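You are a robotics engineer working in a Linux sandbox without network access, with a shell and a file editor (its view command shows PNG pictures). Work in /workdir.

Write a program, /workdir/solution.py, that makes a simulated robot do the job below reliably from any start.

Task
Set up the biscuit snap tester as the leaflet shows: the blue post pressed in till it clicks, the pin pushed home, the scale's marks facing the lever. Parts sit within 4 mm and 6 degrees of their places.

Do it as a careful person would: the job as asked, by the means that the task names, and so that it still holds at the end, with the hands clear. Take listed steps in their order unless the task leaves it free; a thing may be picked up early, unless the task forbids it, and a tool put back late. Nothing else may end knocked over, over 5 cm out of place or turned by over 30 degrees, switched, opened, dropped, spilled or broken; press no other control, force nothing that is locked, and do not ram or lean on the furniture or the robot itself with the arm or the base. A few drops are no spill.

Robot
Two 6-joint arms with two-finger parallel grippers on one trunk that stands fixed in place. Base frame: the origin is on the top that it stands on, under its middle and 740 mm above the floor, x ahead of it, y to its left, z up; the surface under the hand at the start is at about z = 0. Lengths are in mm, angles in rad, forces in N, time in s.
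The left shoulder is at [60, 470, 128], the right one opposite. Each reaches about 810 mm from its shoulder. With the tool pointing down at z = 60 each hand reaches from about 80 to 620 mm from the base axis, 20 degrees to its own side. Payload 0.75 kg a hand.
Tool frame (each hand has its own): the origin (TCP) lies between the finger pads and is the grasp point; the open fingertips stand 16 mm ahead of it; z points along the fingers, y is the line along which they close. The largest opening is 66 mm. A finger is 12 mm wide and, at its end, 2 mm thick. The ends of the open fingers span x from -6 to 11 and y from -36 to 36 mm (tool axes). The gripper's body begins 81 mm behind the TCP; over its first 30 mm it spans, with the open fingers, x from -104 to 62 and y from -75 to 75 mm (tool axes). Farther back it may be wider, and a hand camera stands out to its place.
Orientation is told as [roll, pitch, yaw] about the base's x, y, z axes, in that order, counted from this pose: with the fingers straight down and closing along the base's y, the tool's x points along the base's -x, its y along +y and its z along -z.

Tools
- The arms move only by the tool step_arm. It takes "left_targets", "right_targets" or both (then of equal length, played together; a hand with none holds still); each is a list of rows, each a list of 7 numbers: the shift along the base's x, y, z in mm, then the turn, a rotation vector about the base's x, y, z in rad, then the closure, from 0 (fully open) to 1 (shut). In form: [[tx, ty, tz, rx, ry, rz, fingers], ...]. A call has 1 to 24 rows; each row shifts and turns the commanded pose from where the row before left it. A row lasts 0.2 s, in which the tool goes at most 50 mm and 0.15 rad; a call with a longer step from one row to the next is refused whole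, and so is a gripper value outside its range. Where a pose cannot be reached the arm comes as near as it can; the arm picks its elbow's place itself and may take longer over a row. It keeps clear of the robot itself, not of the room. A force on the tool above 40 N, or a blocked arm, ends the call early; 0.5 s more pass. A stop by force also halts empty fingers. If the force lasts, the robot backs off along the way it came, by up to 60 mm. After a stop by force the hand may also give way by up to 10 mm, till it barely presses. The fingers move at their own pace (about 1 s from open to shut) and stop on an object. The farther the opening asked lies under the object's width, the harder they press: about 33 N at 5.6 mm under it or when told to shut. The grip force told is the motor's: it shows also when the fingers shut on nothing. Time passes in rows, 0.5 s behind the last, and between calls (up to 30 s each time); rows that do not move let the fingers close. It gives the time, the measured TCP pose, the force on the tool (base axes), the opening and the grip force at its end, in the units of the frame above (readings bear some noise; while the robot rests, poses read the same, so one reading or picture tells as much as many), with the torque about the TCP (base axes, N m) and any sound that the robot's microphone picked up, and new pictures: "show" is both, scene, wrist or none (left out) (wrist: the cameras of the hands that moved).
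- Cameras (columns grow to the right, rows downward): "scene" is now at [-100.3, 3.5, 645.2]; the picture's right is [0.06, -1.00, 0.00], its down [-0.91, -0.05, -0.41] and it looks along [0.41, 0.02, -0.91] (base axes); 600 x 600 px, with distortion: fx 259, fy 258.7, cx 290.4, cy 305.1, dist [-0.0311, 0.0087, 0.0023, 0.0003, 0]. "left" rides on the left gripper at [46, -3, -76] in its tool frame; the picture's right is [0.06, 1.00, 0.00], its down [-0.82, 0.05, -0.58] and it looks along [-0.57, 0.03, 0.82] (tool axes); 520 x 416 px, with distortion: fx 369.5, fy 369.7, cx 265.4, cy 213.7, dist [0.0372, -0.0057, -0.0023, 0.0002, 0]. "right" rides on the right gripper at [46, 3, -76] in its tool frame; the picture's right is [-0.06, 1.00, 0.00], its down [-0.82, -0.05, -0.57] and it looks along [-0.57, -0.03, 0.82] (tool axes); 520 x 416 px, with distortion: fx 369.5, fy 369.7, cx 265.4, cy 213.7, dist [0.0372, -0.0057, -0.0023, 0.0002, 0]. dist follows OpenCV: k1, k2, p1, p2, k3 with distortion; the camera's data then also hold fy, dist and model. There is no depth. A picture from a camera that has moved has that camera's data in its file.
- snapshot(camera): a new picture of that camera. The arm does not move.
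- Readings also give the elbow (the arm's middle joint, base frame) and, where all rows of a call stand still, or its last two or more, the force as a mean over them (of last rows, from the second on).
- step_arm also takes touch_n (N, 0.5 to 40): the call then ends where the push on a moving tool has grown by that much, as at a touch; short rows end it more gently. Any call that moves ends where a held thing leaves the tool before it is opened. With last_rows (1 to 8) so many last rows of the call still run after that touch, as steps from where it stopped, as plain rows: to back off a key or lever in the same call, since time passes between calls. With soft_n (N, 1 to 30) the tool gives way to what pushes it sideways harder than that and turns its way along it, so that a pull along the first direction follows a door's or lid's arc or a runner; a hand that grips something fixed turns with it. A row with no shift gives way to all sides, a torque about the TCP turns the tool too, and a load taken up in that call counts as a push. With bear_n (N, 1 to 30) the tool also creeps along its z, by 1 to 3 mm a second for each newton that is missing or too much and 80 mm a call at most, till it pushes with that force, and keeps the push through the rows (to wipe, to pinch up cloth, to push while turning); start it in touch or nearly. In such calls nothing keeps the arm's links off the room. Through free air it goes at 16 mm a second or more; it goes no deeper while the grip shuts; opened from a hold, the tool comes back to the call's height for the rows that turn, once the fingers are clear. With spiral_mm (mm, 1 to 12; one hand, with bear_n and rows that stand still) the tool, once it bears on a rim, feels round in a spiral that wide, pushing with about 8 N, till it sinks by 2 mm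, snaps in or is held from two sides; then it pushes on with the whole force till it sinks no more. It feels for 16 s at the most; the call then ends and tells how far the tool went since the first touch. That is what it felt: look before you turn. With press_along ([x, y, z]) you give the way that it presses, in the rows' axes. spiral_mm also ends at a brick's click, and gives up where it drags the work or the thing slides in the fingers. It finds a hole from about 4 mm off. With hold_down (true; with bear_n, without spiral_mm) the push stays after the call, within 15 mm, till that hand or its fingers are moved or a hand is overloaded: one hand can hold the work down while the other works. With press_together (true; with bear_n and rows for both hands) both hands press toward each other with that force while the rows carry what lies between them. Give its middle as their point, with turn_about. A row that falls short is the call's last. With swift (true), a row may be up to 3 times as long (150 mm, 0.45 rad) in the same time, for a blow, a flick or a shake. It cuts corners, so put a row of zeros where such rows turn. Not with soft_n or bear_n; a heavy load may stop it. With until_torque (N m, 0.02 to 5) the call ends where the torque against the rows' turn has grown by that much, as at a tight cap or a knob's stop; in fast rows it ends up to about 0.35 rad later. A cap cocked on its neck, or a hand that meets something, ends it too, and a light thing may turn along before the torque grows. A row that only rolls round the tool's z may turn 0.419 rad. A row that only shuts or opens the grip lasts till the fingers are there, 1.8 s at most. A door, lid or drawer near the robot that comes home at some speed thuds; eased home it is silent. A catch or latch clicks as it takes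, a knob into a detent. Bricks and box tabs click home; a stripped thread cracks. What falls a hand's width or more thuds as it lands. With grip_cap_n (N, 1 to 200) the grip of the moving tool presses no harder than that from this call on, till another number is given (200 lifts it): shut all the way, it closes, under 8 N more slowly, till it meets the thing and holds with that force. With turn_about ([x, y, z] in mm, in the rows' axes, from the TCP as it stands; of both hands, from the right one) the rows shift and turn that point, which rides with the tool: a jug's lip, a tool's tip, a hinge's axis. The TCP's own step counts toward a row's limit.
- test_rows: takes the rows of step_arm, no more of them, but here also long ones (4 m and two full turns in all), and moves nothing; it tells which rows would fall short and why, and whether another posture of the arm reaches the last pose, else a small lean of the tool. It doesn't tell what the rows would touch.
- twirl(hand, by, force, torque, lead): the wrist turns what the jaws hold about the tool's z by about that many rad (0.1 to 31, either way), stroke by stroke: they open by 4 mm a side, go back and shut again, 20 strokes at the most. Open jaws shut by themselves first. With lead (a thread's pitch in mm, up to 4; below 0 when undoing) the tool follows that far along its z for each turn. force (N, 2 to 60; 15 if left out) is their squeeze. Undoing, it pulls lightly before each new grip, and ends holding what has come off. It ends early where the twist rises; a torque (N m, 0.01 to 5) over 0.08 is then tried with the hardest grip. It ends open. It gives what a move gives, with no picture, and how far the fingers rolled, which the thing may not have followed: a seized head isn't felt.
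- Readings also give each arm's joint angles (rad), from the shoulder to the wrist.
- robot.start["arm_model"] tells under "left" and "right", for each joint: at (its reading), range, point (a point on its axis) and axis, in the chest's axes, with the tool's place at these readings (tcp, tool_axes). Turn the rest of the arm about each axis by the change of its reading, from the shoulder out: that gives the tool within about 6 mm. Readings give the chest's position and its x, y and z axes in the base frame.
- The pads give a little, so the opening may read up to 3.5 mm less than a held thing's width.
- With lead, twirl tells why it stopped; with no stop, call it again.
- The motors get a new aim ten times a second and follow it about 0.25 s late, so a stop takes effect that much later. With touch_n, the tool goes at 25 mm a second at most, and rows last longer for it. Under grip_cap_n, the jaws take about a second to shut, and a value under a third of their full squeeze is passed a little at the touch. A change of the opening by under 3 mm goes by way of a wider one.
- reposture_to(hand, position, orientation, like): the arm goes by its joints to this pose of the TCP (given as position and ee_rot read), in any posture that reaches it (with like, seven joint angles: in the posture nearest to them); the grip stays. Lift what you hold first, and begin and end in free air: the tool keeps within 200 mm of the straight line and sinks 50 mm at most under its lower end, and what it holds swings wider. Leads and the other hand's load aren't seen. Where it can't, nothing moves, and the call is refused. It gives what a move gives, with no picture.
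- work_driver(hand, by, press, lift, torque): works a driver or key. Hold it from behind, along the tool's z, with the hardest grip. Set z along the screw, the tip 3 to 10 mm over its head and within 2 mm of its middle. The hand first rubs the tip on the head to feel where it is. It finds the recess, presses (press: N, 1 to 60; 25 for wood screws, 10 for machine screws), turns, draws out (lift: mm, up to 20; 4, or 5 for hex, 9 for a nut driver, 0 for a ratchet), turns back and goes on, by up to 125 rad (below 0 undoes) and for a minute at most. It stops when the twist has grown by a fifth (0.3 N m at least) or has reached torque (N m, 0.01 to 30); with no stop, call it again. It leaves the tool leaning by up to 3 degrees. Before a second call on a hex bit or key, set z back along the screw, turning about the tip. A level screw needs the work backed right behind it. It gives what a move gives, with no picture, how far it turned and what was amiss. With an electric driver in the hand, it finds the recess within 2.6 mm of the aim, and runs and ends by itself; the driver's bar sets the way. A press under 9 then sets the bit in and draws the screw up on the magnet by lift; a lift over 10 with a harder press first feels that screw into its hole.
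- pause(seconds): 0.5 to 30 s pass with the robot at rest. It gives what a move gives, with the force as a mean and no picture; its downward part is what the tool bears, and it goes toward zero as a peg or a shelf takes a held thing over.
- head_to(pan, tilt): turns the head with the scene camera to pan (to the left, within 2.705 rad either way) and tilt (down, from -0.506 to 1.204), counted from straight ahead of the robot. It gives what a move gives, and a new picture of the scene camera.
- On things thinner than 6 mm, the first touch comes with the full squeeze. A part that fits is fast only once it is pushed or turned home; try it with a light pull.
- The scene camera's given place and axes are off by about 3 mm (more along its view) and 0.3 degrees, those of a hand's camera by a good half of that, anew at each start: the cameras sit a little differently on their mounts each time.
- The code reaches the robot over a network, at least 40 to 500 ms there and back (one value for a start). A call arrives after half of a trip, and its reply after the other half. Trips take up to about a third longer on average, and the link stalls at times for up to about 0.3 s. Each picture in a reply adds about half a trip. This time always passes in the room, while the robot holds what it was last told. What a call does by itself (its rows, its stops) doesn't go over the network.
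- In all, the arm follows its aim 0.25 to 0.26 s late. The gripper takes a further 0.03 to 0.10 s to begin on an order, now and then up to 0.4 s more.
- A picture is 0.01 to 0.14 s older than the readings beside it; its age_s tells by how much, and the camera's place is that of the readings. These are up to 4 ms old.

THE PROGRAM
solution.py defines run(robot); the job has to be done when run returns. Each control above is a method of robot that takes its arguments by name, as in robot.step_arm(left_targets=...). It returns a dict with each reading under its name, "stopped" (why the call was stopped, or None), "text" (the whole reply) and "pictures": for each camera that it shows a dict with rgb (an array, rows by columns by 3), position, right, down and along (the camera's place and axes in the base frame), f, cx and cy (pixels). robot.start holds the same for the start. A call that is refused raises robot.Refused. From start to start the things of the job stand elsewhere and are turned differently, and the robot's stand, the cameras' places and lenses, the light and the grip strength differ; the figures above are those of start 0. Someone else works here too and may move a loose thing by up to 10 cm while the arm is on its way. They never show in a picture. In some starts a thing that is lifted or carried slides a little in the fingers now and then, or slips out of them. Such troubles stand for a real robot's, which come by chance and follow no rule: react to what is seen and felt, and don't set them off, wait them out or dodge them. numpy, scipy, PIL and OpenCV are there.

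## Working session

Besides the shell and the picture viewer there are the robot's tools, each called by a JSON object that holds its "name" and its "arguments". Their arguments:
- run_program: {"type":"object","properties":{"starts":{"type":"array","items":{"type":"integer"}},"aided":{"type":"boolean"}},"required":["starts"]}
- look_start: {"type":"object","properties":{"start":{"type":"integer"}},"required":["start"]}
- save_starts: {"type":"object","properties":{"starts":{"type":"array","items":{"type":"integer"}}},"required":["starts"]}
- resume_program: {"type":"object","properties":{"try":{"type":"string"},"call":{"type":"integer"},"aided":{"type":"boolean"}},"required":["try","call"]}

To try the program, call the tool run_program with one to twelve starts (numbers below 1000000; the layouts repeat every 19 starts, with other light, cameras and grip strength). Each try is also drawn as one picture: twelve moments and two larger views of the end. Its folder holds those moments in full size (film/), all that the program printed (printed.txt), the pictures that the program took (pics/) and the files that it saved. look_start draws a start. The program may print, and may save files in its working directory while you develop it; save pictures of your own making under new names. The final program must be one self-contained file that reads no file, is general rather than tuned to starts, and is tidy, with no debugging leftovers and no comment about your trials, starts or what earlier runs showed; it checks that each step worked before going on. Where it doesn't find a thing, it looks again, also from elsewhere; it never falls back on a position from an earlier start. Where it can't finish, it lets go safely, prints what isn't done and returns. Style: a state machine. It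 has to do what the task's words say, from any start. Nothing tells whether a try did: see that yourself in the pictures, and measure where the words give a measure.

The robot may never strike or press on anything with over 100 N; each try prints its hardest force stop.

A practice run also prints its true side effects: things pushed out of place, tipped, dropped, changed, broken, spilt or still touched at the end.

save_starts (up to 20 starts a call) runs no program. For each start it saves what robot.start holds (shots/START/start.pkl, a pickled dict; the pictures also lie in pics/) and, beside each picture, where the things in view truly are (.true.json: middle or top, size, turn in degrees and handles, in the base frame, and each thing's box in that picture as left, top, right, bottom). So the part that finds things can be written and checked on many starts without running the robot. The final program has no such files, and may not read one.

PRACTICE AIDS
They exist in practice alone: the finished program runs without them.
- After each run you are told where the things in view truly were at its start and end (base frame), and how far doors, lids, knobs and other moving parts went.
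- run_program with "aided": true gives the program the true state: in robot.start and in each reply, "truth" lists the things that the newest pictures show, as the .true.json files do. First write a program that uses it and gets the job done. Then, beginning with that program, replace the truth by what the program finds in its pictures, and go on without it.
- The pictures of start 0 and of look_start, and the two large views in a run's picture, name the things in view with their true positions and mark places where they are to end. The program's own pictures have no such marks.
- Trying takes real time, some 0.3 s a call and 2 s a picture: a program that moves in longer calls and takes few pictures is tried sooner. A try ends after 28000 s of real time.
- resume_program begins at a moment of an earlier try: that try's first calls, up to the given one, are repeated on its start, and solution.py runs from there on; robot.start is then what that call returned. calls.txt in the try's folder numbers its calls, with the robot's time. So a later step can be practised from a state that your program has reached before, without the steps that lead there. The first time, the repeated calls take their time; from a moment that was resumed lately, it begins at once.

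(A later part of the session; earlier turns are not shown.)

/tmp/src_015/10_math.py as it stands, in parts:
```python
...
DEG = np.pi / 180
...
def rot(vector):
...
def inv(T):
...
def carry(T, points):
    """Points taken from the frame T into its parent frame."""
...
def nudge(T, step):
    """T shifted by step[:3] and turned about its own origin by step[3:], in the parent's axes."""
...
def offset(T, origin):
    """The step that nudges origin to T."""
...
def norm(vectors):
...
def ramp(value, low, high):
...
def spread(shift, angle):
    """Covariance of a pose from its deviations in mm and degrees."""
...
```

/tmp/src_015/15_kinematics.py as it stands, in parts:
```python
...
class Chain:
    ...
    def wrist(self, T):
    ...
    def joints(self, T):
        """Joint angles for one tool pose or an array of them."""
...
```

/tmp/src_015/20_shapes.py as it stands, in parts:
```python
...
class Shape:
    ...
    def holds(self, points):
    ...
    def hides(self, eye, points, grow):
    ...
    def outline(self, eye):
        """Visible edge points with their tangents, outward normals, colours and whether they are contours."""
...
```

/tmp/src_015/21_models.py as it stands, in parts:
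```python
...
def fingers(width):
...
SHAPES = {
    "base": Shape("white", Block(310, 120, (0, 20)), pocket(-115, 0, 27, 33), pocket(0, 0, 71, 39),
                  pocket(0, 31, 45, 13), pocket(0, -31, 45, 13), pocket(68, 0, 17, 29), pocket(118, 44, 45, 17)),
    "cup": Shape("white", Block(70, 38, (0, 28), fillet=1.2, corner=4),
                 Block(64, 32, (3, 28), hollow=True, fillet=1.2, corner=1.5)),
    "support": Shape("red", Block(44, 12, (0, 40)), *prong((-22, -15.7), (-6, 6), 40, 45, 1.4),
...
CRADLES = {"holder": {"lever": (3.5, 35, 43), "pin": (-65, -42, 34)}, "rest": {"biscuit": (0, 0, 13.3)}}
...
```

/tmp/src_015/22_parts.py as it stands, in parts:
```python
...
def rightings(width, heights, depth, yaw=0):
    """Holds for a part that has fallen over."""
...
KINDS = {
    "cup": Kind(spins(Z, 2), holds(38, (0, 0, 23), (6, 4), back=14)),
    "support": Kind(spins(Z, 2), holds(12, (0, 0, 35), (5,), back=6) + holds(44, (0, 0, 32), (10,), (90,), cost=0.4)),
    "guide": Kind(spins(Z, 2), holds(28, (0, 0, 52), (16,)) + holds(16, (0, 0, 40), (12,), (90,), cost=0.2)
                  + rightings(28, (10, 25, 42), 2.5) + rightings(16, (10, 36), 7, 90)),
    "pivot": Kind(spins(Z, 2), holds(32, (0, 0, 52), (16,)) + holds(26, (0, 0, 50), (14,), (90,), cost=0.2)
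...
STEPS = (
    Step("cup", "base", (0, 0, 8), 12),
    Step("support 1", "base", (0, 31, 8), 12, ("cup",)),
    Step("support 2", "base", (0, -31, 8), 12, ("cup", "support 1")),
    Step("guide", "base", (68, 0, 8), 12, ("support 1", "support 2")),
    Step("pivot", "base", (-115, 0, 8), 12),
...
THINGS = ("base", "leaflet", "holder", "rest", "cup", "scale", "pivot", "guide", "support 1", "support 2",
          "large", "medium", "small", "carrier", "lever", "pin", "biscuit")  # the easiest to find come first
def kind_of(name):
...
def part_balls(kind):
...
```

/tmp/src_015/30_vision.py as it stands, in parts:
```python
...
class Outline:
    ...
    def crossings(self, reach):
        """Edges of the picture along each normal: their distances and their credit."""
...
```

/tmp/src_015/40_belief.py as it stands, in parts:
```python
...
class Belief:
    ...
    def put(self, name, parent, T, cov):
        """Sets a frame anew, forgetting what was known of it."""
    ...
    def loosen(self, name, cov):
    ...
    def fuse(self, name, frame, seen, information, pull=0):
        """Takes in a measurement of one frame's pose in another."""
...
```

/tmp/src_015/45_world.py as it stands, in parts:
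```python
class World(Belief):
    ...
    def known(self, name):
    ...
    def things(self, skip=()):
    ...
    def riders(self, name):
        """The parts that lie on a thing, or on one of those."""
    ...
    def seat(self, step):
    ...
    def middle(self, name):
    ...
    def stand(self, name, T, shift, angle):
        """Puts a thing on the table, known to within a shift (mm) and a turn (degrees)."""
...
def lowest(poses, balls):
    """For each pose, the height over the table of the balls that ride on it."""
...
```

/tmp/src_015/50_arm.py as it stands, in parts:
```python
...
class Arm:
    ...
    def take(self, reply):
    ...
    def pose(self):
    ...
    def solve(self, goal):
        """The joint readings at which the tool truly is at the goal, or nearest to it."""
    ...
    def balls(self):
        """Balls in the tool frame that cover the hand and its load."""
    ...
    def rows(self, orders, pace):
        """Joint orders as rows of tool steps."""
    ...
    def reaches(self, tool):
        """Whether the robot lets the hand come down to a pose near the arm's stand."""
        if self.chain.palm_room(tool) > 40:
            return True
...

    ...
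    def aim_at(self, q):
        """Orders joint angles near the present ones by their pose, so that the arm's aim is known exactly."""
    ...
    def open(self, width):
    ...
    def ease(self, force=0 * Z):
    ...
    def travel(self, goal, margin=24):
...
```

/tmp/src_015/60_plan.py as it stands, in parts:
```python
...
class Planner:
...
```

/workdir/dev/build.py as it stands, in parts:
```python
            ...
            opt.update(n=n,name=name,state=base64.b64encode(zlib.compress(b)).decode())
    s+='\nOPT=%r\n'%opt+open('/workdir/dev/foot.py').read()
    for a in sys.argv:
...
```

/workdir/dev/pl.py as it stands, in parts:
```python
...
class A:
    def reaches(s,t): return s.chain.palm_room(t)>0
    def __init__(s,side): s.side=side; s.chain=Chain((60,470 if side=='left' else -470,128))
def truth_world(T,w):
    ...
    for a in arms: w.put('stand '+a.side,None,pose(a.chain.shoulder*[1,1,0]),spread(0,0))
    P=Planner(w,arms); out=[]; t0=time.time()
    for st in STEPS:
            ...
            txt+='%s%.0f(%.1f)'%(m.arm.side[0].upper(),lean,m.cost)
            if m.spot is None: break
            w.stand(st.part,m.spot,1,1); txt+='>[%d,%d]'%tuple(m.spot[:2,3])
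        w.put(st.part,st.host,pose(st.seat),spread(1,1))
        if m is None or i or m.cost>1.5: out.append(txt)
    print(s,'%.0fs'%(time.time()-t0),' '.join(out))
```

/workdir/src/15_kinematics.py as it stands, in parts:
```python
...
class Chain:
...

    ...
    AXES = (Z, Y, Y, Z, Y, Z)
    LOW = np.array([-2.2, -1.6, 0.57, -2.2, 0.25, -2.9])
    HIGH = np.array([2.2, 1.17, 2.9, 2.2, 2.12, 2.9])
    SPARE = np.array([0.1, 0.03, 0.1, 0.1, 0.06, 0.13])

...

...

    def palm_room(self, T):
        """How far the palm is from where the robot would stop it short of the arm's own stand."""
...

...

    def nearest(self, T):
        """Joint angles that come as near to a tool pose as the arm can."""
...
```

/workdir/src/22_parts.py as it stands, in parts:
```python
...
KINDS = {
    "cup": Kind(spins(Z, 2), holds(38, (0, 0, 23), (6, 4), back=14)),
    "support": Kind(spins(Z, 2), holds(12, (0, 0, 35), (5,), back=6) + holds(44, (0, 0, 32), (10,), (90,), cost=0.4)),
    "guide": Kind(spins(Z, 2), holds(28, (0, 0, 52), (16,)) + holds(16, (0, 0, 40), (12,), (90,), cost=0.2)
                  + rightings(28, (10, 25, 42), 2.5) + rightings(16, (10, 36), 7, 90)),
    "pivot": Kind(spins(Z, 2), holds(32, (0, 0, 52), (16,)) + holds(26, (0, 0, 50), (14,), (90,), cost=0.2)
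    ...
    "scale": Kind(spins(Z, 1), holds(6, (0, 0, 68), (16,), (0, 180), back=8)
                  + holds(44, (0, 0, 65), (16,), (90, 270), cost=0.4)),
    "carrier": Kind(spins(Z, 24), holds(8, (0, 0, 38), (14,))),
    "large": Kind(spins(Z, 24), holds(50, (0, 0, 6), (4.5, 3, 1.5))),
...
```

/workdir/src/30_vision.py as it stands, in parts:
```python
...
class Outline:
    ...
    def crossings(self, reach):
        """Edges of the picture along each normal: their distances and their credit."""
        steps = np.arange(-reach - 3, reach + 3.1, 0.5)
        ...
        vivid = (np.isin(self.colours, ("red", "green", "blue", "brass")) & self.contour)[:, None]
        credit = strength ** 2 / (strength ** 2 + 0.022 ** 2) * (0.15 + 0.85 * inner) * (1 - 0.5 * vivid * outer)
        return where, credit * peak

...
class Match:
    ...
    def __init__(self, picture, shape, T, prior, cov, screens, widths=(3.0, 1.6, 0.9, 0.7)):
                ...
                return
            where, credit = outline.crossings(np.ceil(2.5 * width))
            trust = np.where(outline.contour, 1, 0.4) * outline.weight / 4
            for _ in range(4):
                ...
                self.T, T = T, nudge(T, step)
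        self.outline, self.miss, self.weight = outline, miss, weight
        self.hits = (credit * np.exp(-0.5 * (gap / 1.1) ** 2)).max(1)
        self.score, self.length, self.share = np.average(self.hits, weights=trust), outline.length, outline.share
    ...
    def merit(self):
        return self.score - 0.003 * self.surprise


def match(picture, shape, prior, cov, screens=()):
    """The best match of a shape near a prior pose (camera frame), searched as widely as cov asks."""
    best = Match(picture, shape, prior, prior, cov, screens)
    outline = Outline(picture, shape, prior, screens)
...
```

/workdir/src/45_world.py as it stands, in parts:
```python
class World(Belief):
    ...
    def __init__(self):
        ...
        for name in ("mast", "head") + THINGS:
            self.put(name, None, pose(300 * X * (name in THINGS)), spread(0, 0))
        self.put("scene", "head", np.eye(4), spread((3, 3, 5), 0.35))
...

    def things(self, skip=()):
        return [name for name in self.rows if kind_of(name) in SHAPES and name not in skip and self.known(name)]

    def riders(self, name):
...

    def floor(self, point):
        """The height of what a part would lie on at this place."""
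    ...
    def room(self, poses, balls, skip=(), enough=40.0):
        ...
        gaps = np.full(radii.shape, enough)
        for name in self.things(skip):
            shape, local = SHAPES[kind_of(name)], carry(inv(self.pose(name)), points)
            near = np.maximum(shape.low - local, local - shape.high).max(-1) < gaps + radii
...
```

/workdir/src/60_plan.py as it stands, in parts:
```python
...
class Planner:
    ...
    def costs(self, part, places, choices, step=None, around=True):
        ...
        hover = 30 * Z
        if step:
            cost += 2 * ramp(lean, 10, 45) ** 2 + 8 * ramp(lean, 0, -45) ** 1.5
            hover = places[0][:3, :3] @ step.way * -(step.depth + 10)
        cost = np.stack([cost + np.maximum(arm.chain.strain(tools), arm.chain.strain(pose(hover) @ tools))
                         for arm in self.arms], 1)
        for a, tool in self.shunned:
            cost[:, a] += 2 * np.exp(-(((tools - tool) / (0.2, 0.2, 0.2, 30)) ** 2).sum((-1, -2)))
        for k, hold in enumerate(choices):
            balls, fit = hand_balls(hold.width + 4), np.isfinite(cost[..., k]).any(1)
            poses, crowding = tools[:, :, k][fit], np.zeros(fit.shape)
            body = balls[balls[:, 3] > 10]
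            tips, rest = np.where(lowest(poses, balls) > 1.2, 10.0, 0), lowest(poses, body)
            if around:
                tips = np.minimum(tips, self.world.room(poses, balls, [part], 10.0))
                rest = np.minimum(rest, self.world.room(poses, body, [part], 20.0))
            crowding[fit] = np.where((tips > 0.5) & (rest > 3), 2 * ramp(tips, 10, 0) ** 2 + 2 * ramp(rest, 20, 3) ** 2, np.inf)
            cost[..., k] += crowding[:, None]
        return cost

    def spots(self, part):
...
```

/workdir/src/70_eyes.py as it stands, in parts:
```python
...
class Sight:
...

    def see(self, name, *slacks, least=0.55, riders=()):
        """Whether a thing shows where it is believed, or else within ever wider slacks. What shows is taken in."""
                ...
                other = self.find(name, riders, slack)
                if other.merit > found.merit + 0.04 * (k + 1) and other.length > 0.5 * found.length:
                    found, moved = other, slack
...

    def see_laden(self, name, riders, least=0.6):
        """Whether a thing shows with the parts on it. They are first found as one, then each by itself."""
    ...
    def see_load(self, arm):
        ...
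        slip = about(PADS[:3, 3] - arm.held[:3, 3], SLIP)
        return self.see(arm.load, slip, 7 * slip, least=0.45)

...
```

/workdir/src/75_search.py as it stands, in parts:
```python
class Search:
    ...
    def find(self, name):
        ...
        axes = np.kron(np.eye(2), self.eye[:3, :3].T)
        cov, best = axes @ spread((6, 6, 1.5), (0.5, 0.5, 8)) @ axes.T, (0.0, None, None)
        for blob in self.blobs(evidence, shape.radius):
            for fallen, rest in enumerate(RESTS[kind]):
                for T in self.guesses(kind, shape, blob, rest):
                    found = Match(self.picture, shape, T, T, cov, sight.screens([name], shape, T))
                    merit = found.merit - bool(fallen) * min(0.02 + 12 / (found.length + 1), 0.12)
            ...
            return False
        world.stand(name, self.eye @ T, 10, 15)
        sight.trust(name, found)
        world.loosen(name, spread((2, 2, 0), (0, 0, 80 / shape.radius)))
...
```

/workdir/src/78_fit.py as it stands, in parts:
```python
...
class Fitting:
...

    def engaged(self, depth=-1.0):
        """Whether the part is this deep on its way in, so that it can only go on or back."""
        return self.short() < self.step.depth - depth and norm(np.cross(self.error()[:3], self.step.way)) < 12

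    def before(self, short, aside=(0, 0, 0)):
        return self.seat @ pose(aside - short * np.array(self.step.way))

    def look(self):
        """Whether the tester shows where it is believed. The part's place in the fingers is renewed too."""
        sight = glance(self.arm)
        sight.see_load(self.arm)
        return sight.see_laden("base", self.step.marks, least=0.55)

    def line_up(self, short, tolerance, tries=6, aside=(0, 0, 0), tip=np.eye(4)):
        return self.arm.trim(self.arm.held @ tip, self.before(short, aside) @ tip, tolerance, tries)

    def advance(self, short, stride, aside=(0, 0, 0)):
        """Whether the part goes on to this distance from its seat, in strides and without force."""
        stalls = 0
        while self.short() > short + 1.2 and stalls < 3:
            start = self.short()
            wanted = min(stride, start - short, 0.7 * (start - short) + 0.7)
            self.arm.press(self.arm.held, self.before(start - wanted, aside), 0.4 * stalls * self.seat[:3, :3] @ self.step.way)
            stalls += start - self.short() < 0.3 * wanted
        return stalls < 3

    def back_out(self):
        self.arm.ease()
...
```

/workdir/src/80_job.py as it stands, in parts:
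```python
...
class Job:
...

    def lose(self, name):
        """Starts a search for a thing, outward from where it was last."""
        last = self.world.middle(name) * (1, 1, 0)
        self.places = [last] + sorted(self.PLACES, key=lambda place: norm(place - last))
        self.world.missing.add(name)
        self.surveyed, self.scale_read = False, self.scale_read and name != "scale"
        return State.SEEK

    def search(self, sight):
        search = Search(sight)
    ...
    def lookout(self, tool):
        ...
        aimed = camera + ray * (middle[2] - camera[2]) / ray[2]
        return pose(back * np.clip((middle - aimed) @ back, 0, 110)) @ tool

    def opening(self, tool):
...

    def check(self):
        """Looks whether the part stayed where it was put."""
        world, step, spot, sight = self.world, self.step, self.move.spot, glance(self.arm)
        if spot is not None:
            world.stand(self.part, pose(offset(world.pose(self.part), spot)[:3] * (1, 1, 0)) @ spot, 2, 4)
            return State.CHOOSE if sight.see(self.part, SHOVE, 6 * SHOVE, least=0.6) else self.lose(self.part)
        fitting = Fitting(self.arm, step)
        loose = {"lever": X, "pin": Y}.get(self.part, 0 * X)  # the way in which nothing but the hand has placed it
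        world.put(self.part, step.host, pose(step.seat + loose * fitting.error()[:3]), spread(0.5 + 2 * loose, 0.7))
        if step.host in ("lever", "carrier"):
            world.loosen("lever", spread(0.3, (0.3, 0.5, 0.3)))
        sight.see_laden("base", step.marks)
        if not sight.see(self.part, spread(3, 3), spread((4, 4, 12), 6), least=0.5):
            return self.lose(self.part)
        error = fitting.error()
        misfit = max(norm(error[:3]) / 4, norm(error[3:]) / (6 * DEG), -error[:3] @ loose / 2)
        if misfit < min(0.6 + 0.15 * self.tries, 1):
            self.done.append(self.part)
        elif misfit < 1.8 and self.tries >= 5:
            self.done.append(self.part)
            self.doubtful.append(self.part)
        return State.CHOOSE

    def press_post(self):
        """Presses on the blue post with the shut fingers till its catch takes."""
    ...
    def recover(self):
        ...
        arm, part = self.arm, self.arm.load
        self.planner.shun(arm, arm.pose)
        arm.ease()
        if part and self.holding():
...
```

```bash
cd /workdir
cat dev/ed.py; cat > /tmp/e1.py <<'E'
import sys; sys.path.insert(0,'/workdir/dev')
from ed import *
sub('30','''their distances and their credit."""''','''their distances, their credit, and how much of the colour lies beyond."""''')
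sub('30',''' * (0.15 + 0.85 * inner) * (1 - 0.5 * vivid * outer)
        return where, credit * peak''',''' * (0.15 + 0.85 * inner)
        return where, credit * peak, vivid * outer''')
sub('30','''            where, credit = outline.crossings(np.ceil(2.5 * width))
''','''            where, plain, beyond = outline.crossings(np.ceil(2.5 * width))
            credit = plain * (1 - 0.5 * beyond)
''')
sub('30','''        self.outline, self.miss, self.weight = outline, miss, weight
        self.hits = (credit * np.exp(-0.5 * (gap / 1.1) ** 2)).max(1)''','''        self.outline = outline
        self.hits = (plain * (1 - 0.25 * beyond) * np.exp(-0.5 * (gap / 1.1) ** 2)).max(1)''')
sub('70','def see(self, name, *slacks, least=0.55, riders=()):','def see(self, name, *slacks, least=0.45, riders=()):')
sub('70','and other.length > 0.5 * found.length:','and other.score * other.length > found.score * found.length:')
sub('70','def see_laden(self, name, riders, least=0.6):','def see_laden(self, name, riders, least=0.45):')
sub('70','return self.see(arm.load, slip, 7 * slip, least=0.45)','return self.see(arm.load, slip, 7 * slip)')
sub('15','LOW = np.array([-2.2,','LOW = np.array([-2.7,')
sub('15','HIGH = np.array([2.2,','HIGH = np.array([2.7,')
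between('15','    def palm_room','    def nearest','''    def body_room(self, T):
        """How far the palm is from where the robot would stop it short of the arm's stand, or the forearm short of the mast."""
        q = self.joints(T)
        waist, rise = q[..., 0], q[..., 1] + np.arctan2(self.CRANK, self.UPPER)
        elbow = self.UPPER * np.stack([np.cos(waist) * np.sin(rise), np.sin(waist) * np.sin(rise), np.cos(rise)], -1)
        forearm = self.shoulder + np.linspace(elbow, self.wrist(T), 5)
        mast = norm(np.cross(forearm - 27 * X, rot(-15 * DEG * Y) @ Z)).min(0) - 95
        return np.minimum(norm(T[..., :3, 3] - 80 * T[..., :3, 2] - self.shoulder + 58 * Z) - 180, mast)

    def strain(self, T):
        """A cost that grows near the ends of the arm's reach and is infinite beyond them."""
        q, reach, body = self.joints(T), norm(self.wrist(T)), self.body_room(T)
        room = np.minimum(q - self.LOW, self.HIGH - q).min(-1)
        cost = 1.5 * ramp(reach, 540, self.REACH) ** 2 + ramp(reach, 260, 180) + ramp(room, 0.2, 0) + 3 * ramp(body, 25, -25)
        return np.where((room > 0) & (body > -25), cost, np.inf)

''')
import re
p='/workdir/src/50_arm.py'; s=open(p).read().replace('palm_room','body_room').replace("to a pose near the arm's stand","to a pose near its own body"); open(p,'w').write(s)
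sub('45','pose(300 * X * (name in THINGS))','pose((300 * X - 1000 * Z) * (name in THINGS))')
sub('45','''    def things(self, skip=()):
        return [name for name in self.rows if kind_of(name) in SHAPES and name not in skip and self.known(name)]
''','''    def things(self, skip=(), lost=False):
        """The things whose places are known; with lost, also those that may still be where they were last."""
        return [name for name in self.rows if kind_of(name) in SHAPES and name not in skip and (lost or self.known(name))]
''')
sub('45','for name in self.things(skip):\n            shape, local','for name in self.things(skip, lost=True):\n            shape, local')
E
python3 /tmp/e1.py; sed -i 's/palm_room/body_room/' dev/*.py; grep -n "\.miss\|\.weight" dev/*.py src/*.py | grep -v outline.weight | head; grep -n "least=" src/*.py
```

```text
def sub(f,a,b,n=1):
    f='/workdir/'+f if '/' in f else __import__('glob').glob('/workdir/src/%s*'%f)[0]
    s=open(f).read(); assert a in s,(f,a); open(f,'w').write(s.replace(a,b) if n==0 else s.replace(a,b,n))
def between(f,a,b,new):
    f='/workdir/'+f if '/' in f else __import__('glob').glob('/workdir/src/%s*'%f)[0]
    s=open(f).read(); i=s.index(a); j=s.index(b,i+1) if b else len(s); open(f,'w').write(s[:i]+new+s[j:])
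dev/ba.py:19:            G=np.array(G).T; w=m.weight[:,None]; K=np.linalg.inv(v['cov'])
dev/ba.py:20:            A=J.T@(J*w)+K; B=J.T@(G*w); b=J.T@(w[:,0]*m.miss)-K@offset(m.T,v['prior'])
dev/ba.py:21:            H+=G.T@(G*w)-B.T@np.linalg.solve(A,B); g+=G.T@(w[:,0]*m.miss)-B.T@np.linalg.solve(A,b)
src/30_vision.py:101:        self.weight = self.length / max(len(keep), 1)
src/30_vision.py:127:        side = (self.normal[:, ::-1] * [1, -1])[:, None] * min(self.weight / 2.5, 1.5)
src/45_world.py:8:        self.missing, self.clicked = set(THINGS), False
src/45_world.py:15:                self.missing.discard(name)
src/45_world.py:23:        return name is None or (name not in self.missing and self.known(self.parent[name]))
src/45_world.py:31:        first = [other for other in THINGS if self.parent[other] == name and other not in self.missing]
src/45_world.py:50:        self.missing.discard(name)
src/70_eyes.py:40:    def see(self, name, *slacks, least=0.45, riders=()):
src/70_eyes.py:54:    def see_laden(self, name, riders, least=0.45):
src/70_eyes.py:56:        if not self.see(name, SHOVE, least=least, riders=riders):
src/70_eyes.py:65:                self.see(other, spread(1, 1.5), least=0.72)
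src/78_fit.py:32:        return sight.see_laden("base", self.step.marks, least=0.55)
src/80_job.py:153:            good += sight.see_laden(name, world.riders(name), least=0.72)
src/80_job.py:199:            if not sight.see(self.part, spread((8, 8, 0.3), (0.3, 0.3, 12)), least=0.6):
src/80_job.py:203:                    sight.see(name, least=0.75)
src/80_job.py:220:        if glance(arm).see(self.part, SHOVE, least=0.45):
src/80_job.py:297:            return State.CHOOSE if sight.see(self.part, SHOVE, 6 * SHOVE, least=0.6) else self.lose(self.part)
src/80_job.py:304:        if not sight.see(self.part, spread(3, 3), spread((4, 4, 12), 6), least=0.5):
```

```bash
cd /workdir && cat > /tmp/e2.py <<'E'
import sys; sys.path.insert(0,'/workdir/dev')
from ed import *
sub('70','''                if other.merit > found.merit + 0.04 * (k + 1) and other.score * other.length > found.score * found.length:
''','''                if other.merit > max(found.merit + 0.04 * (k + 1), 0.55) and other.support > found.support:
''')
sub('30','''        return self.score - 0.003 * self.surprise
''','''        return self.score - 0.003 * self.surprise

    @property
    def support(self):
        return self.score * self.length
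''')
sub('78',', self.step.marks, least=0.55)',', self.step.marks)')
sub('80','(0.3, 0.3, 12)), least=0.6):','(0.3, 0.3, 12))):')
sub('80','see(self.part, SHOVE, least=0.45)','see(self.part, SHOVE)')
between('78','    def engaged','    def before','''    def engaged(self, depth=-1.0):
        """Whether the part is this deep on its way in, so that it can only go on or back."""
        error = self.error()
        return self.short() < self.step.depth - depth and norm(np.cross(error[:3], self.step.way)) < 12 and norm(error[3:]) < 1

    def bottom(self):
        """No part can be deeper than its seat: where it seems so, the belief is put right."""
        step, way = self.step, np.r_[self.step.way, 0, 0, 0]
        if self.short() < -0.5:
            raised_part = nudge(self.world.pose(step.part, step.host), (self.short() + 0.5) * way)
            self.world.fuse(step.part, step.host, raised_part, 25 * np.outer(way, way))

    def misfit(self):
        """Looks at the part in its seat, and tells how far off it is as a share of what is allowed; None if it does not show."""
        world, step, sight = self.world, self.step, glance(self.arm)
        loose = {"lever": X, "pin": Y}.get(step.part, 0 * X)  # the way in which nothing but the hand has placed it
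        world.put(step.part, step.host, pose(step.seat + loose * self.error()[:3]), spread(0.5 + 2 * loose, 0.7))
        if step.host in ("lever", "carrier"):
            world.loosen("lever", spread(0.3, (0.3, 0.5, 0.3)))
        sight.see_laden("base", step.marks)
        if not sight.see(step.part, spread(3, 3), spread((4, 4, 12), 6)):
            return None
        self.bottom()
        error = self.error()
        return max(norm(error[:3]) / 4, norm(error[3:]) / (6 * DEG), -error[:3] @ loose / 2)

''')
between('80','    def check(self)','    def press_post','''    def check(self):
        """Looks whether the part stayed where it was put; in doubt, from a second side too."""
        arm, world, spot = self.arm, self.world, self.move.spot
        if spot is not None:
            world.stand(self.part, pose(offset(world.pose(self.part), spot)[:3] * (1, 1, 0)) @ spot, 2, 4)
            return State.CHOOSE if glance(arm).see(self.part, SHOVE, 6 * SHOVE) else self.lose(self.part)
        fitting, allowed = Fitting(arm, self.step), min(0.6 + 0.15 * self.tries, 1)
        misfit = fitting.misfit()
        if misfit is None or (misfit > allowed and self.part not in ("lever", "pin")):
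            tool = viewpoint(arm, world.middle(self.part), 190, 10, [arm.pose[:3, 0]])
            if tool is not None:
                arm.travel(tool)
                misfit = fitting.misfit()
        if misfit is None:
            return self.lose(self.part)
        if misfit < allowed:
            self.done.append(self.part)
        elif misfit < 1.8 and self.tries >= 5:
            self.done.append(self.part)
            self.doubtful.append(self.part)
        return State.CHOOSE

''')
sub('80','''        return pose(back * np.clip((middle - aimed) @ back, 0, 110)) @ tool
''','''        tools = [pose(back * way) @ tool for way in np.linspace(np.clip((middle - aimed) @ back, 0, 110), 0, 6)]
        return tools[np.minimum(self.arm.gaps([self.arm.solve(T) for T in tools], [self.part]), 12).argmax()]
''')
sub('80','''        self.world.missing.add(name)
        self.surveyed''','''        self.world.lose(name)
        self.surveyed''')
sub('45','''    def floor(self''','''    def lose(self, name):
        """Marks a thing as missing. Lost near its cradle or its seat, it may well lie in there."""
        self.missing.add(name)
        haunts = [(cradle, riders[name]) for cradle, riders in CRADLES.items() if name in riders]
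        for host, place in haunts + [(step.host, step.seat) for step in STEPS if step.part == name]:
            if norm((self.pose(name, host)[:3, 3] - place)[:2]) < 60:
                self.put(name, host, pose(place), spread(1, 1.5))

    def floor(self''')
sub('80','''        self.planner.shun(arm, arm.pose)
        arm.ease()''','''        self.planner.shun(arm, arm.pose if part or self.move is None else self.world.pose(self.part) @ self.move.hold.T)
        arm.ease()''')
sub('75','''(0.0, None, None)
''','''(0.0, None, None)
        if world.parent[name] and world.known(world.parent[name]):
            found = sight.find(name, (), spread(3, 3))
            best = (found.merit + 0.05) * (found.length > 60 and found.merit > 0.6), found, None
''')
sub('75','''        world.stand(name, self.eye @ T, 10, 15)
        sight.trust''','''        if T is None:
            world.missing.discard(name)
            world.loosen(name, spread(2, 2))
        else:
            world.stand(name, self.eye @ T, 10, 15)
        sight.trust''')
sub('60','''            cost[..., k] += crowding[:, None]
        return cost
''','''            if step:
                crowding[fit] += 5 * ramp(self.outlook(poses, hold, step), 700, 100) ** 2
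            cost[..., k] += crowding[:, None]
        return cost

    def outlook(self, tools, hold, step):
        """About how many pixels of edges to steer a step by the camera has in view from these tool poses."""
        world, arm = self.world, self.arms[0]
        marks = np.concatenate([carry(world.pose(name), part_balls(kind_of(name))[:, :3]) for name in ("base", *step.marks)])
        mount, points = world.pose(arm.camera, arm.side), (marks - tools[:, None, :3, 3]) @ tools[:, :3, :3]
        rays = carry(inv(mount), points)
        shown = (np.abs(rays[..., :2]) < (0.66, 0.52) * rays[..., 2:]).all(-1)
        for screen, back in ((fingers(hold.width), np.eye(4)), (SHAPES[kind_of(step.part)], hold.T)):
            shown[shown] = ~screen.hides(carry(back, mount[:3, 3]), carry(back, points[shown]), 1)
        return (1500 * shown / norm(rays)).sum(-1)
''')
sub('60','self.outlook(poses, hold, step)','self.outlook(pose(hover) @ poses, hold, step)')
sub('dev/pl.py',"s.side=side;","s.side=side; s.camera=side+' camera';")
sub('dev/pl.py',"    P=Planner","    w.put('left',None,np.eye(4),spread(0,0)); w.put('left camera','left',pose((46,0,-76),np.array([[0,1,0],[-.82,0,-.572],[-.572,0,.82]]).T),spread(0,0))\n    P=Planner")
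sub('dev/pl.py',"            if m.spot is None: break","""            if m.spot is None:
                c=P.costs(st.part,[w.seat(st)],[m.hold],st)[0,arms.index(m.arm),:,0]; tw=KINDS[kind_of(st.part)].twins[c.argmin()]
                vis=P.outlook((pose(w.seat(st)[:3,:3]@st.way*-(st.depth+10))@w.seat(st)@tw@m.hold.T)[None],m.hold,st)[0]; txt+='v%d'%(vis/100); break""")
sub('dev/pl.py',"m.cost>1.5","m.cost>2.5 or vis<700")
E
python3 /tmp/e2.py; export OMP_NUM_THREADS=1 OPENBLAS_NUM_THREADS=1; (python3 -u dev/pl.py 0 1 2 3 4 5 6 7 > /tmp/pl1.txt 2>&1 & python3 -u dev/pl.py 8 9 10 11 12 13 14 15 16 17 18 > /tmp/pl2.txt 2>&1; wait); cat /tmp/pl1.txt /tmp/pl2.txt
```

```text
0 17s sup:L-15(4.9)v20 lev:R19(2.7)v3 pin:R5(4.4)>[105,-105]L4(1.4)v17 sca:L-5(1.1)v5
1 12s lev:R33(3.8)v4 pin:R-5(4.3)>[350,0]L4(1.1)v17 sca:L19(0.6)v6 sma:R12(3.3)v19
2 3s gui:L26(2.4)v4 sca:R26(2.4)v5 lar:R12(3.2)v11
3 6s piv:L19(1.8)v3 bis:L-5(0.7)v6 sca:L19(0.7)v6 car:R-35(4.2)>[350,35]L5(0.0)v7 lar:R5(4.3)>[105,-70]L5(1.2)v10 med:L26(2.9)v14 sma:R33(4.0)v6
4 6s gui:L12(1.6)v4 lev:R12(0.4)v6 pin:R12(3.2)v13 sca:L-5(3.6)>[140,0]R19(0.6)v6
5 26s sup:L33(3.7)v15 piv:L-5(3.0)>[140,0]R5(0.0)v9 bis:L12(1.6)v6 sca:L26(1.6)v5 car:R12(0.9)v5 lar:R12(2.1)v5 med:R-35(7.1)>[70,175]L5(1.1)v12
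6 39s lev:R33(3.7)v4 pin:R5(4.2)>[140,0]L4(1.1)v17 sca:L26(3.4)v3 sma:R-35(6.3)>[70,-245]R12(1.4)v23
7 20s gui:L45(7.4)>[70,175]L5(0.0)v7 piv:L-0(11.0)>[70,105]L45(6.5)>[140,35]R5(0.0)v9 sca:L19(0.6)v6 lar:R-35(5.5)>[70,105]L5(1.1)v9 med:R-5(4.3)>[140,-35]L5(1.1)v9 sma:R5(4.3)>[140,-35]L5(1.1)v14
8 13s piv:L19(1.9)v3 pin:R5(4.5)>[140,-70]L5(1.3)v15 sca:L-5(0.6)v5
9 15s gui:L33(2.3)v5 lev:R33(3.1)v4 pin:R12(4.1)>[245,35]L4(1.1)v17 sca:L-5(3.6)>[280,35]R19(0.6)v6
10 10s lev:R-5(3.0)>[280,0]L0(0.0)v11 pin:L5(3.9)v18 sca:L19(0.6)v6 car:R-5(3.0)>[315,0]L5(0.0)v12 med:R-15(4.6)>[140,105]L5(1.1)v9
11 15s piv:L19(2.4)v3 pin:R19(4.4)>[140,105]L4(1.2)v17 sca:L-5(1.4)v5
12 5s cup:L12(4.0)v7 piv:L19(2.3)v3 sca:L19(0.6)v6 car:R-15(3.6)v15 med:R19(2.5)v6
13 16s gui:L19(2.9)v4 pin:R12(2.7)v15 sca:R19(0.7)v6 car:R-35(5.0)>[70,-245]R5(0.0)v12
14 15s piv:L26(3.0)v3 pin:R-5(7.1)>[210,70]L-2(3.9)v14 sca:L19(2.2)v6 car:R-5(3.1)>[105,-70]L5(0.1)v7 med:R5(4.3)>[175,-35]L5(1.1)v8
15 20s sup:L12(3.3)v14 gui:L33(2.3)v5 piv:L-35(5.0)>[70,105]L5(0.0)v9 bis:L12(0.8)v6 sca:L-5(3.6)>[140,0]R19(0.6)v6 car:R-35(5.0)>[70,-245]R5(0.0)v12
16 3s piv:L19(2.5)v3 lev:R12(0.5)v6 pin:R12(3.2)v13 sca:L19(2.2)v3
17 6s sup:L26(4.7)v11 lev:R33(3.3)v4 pin:L12(2.6)v17 sca:L19(2.5)v6
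18 4s lev:R12(0.2)v6 sca:L26(3.3)v3
```

```bash
cd /workdir && cat > /tmp/e3.py <<'E'
import sys; sys.path.insert(0,'/workdir/dev')
from ed import *
sub('60','hold, step), 700, 100) ** 2','hold, step), 450, 50) ** 2')
sub('22','''holds(38, (0, 0, 23), (6, 4), back=14)),''','''holds(38, (0, 0, 23), (6, 4), back=14) + rightings(38, (14,), 0)),''')
sub('22','''(10,), (90,), cost=0.4)),
    "guide"''','''(10,), (90,), cost=0.4)
                    + rightings(44, (10, 25), 0.5, 90) + rightings(12, (22,), 6)),
    "guide"''')
sub('22','''(90, 270), cost=0.4)),''','''(90, 270), cost=0.4)
                  + rightings(44, (14,), 2, 90) + rightings(44, (14,), 2, 270)),''')
E
python3 /tmp/e3.py; cat > dev/x_drop.py <<'E'
# forced drops, to practise recovery
class DR: todo=None; now=False; rng=None
@wrap(Job,'carry')
def _(f,s):
    if DR.todo is None:
        DR.rng=np.random.default_rng(int(abs(np.asarray(s.robot.start['pictures']['scene']['rgb']).sum()))%100000)
        DR.todo=set(DR.rng.choice([x.part for x in STEPS],4,replace=False)); L('  drops planned',DR.todo)
    DR.now=s.part in DR.todo; DR.todo.discard(s.part)
    try: return f(s)
    finally: DR.now=False
@wrap(Arm,'send')
def _(f,s,orders,pace=1.0,rest=2,**o):
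    if not DR.now: return f(s,orders,pace,rest,**o)
    DR.now=False; rows=s.rows(orders,pace); k=min(int(DR.rng.random()*0.7*len(rows))+1,20); key=s.side+'_targets'
    s.take(s.robot.step_arm(**{key:rows[:k]+[[0.]*6+[max(1-(s.width+12)/66,0)]]*3}))
    L('  DROP',s.load,'row',k,'of',len(rows),'at',s.world.pose(s.load)[:3,3],'low %.0f'%lowest(s.pose,s.balls()))
    s.take(s.robot.step_arm(**{key:[[0,0,20.,0,0,0,max(1-(s.width+12)/66,0)]]+[[0.]*6+[1.]]*2})); s.aim_at(s.q)
    raise Stopped
E
export OMP_NUM_THREADS=1 OPENBLAS_NUM_THREADS=1; python3 dev/build.py truth && timeout 500 python3 dev/fake.py 14 | tail -3; tail -3 log.txt 2>/dev/null; cat dev/se.py | head -40
```

```text
2209 lines
The tester is set up.
calls 478 pics 95 sim 820.6000000000349 cpu 49 real 49
"""se.py RUNGLOB: scene search on survey pictures vs truth"""
from sv import *
import json
from multiprocessing import Pool
ORDER=['base','leaflet','holder','rest','cup','scale','pivot','guide','support 1','support 2','large','medium','small','carrier']
def truth(S):
    th={}
    for f in glob.glob(f'/workdir/shots/{S%19}/pics/*.true.json'):
        for t in json.load(open(f))['things']:
            if t['name'] in TN: th[tuple(t['centre'])]=t
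    return th
def one(run):
    D=load(run); no=[k for k,p in enumerate(D['pics']) if p['cam']=='scene'][1]; p=getpic(D,no); S=int(run.split('start')[1])
    th=truth(S); th.update({tuple(t['centre']):t for t in p['truth'] or [] if t['name'] in TN})
    w=World()
    for s in(1,-1): w.put('stand %d'%s,None,pose((60,470*s,0)),spread(0,0))
    w.put('scene',None,camera_pose(p),spread(3,.3)); si=Sight(w,'scene',p); t0=time.process_time(); out=[]; ms=[]
    se=Search(si)
    for n in ORDER:
        t=time.process_time(); ok=se.find(n,laden(n) if n in CRADLES else None)
        if not ok: out.append(n+' NONE%d'%(se.merit*100)); continue
        for part,pl in CRADLES.get(n,{}).items(): w.put(part,n,pose(pl),spread(1,1))
        T=w.pose(n); c=[(norm((tpose(t)[1][:2,3] if t['tilt']==0 else np.array(t['centre'][:2]))-(T[:2,3] if t['tilt']==0 else carry(T,SHAPES[kind_of(n)].middle)[:2])),k,t) for k,t in enumerate(th.values()) if TN[t['name']]==kind_of(n)]
        s=n[:3]+'%d'%(se.merit*100)
        if c:
            d,_,t=min(c); per=360 if n in('base','holder','leaflet') else 180
            dy=(np.arctan2(T[1,0],T[0,0])/DEG-t['yaw']+per/2)%per-per/2 if n not in('large','medium','small','carrier') else 0; dt=np.arccos(T[2,2].clip(-1,1))/DEG-t['tilt']
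            if d>15 or abs(dy)>6 or abs(dt)>6: s+='(%.0fmm %.0f %.0f)'%(d,dy,dt)
        out.append(s); ms.append(Outline(si.picture,SHAPES[kind_of(n)],w.pose(n,'scene')))
    draw(p['rgb'],ms,sc=2,rot180=False).crop((0,240,1200,1000)).save(f'/tmp/se{S}.png')
    return '%d %.0fs '%(S,time.process_time()-t0)+' '.join(out)
if __name__=='__main__':
    cv2.setNumThreads(1)
    for l in Pool(2).imap(one,[os.path.basename(d) for a in sys.argv[1:] for d in sorted(glob.glob(f'/workdir/runs/{a}'))]): print(l,flush=True)
```

```bash
cd /workdir && sed -i 's/ok=se.find(n,laden(n) if n in CRADLES else None)/ok=se.find(n)/' dev/se.py && export OMP_NUM_THREADS=1 OPENBLAS_NUM_THREADS=1 && cd dev && timeout 550 python3 se.py '013_*' '015_*' | sed -E 's/ (bas|lea|hol|res|cup|sca|piv|gui|sup|lar|med|sma|car)([7-9][0-9]|6[5-9])( |$)/ /g; s/ (bas|lea|hol|res|cup|sca|piv|gui|sup|lar|med|sma|car)([7-9][0-9]|6[5-9])( |$)/ /g'; cd ..; python3 dev/build.py extra=dev/x_drop.py
```

```text
11 9s res80 gui81 med70 
12 25s lea76(18mm -1 0) sca92 sup84 car70
13 20s hol64 sca61 sup79 car70
16 7s res90 gui86 med78 carrier NONE49
17 13s lea75(16mm -0 0) sca84 sup78 car80
2 14s res88 gui90 med81 
3 20s lea75(17mm 0 0) sca79 sup86 car74
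4 20s res81 gui86 med76 
5 8s res88 gui85 med83 carrier NONE51
8 7s res92 gui82 med79 
0 7s res73 gui86 med73 carrier NONE61
1 6s res85 gui81 med83 
10 9s res82 gui82 med85 carrier NONE59
13 17s hol63 sca60 sup81 car69
14 6s res89 gui87 med84 
15 6s lea74(18mm 1 0) sca75 sup85 car87
17 8s lea76(15mm -0 0) sca84 sup80 car82
18 5s res88 gui81 med80 
4 12s res79 gui85 med77 
6 9s res78 gui85 med84 
7 13s res81 piv74(2mm -56 0) gui78(2mm -79 0) med72 
9 8s res88 gui83 med81 
2227 lines
```

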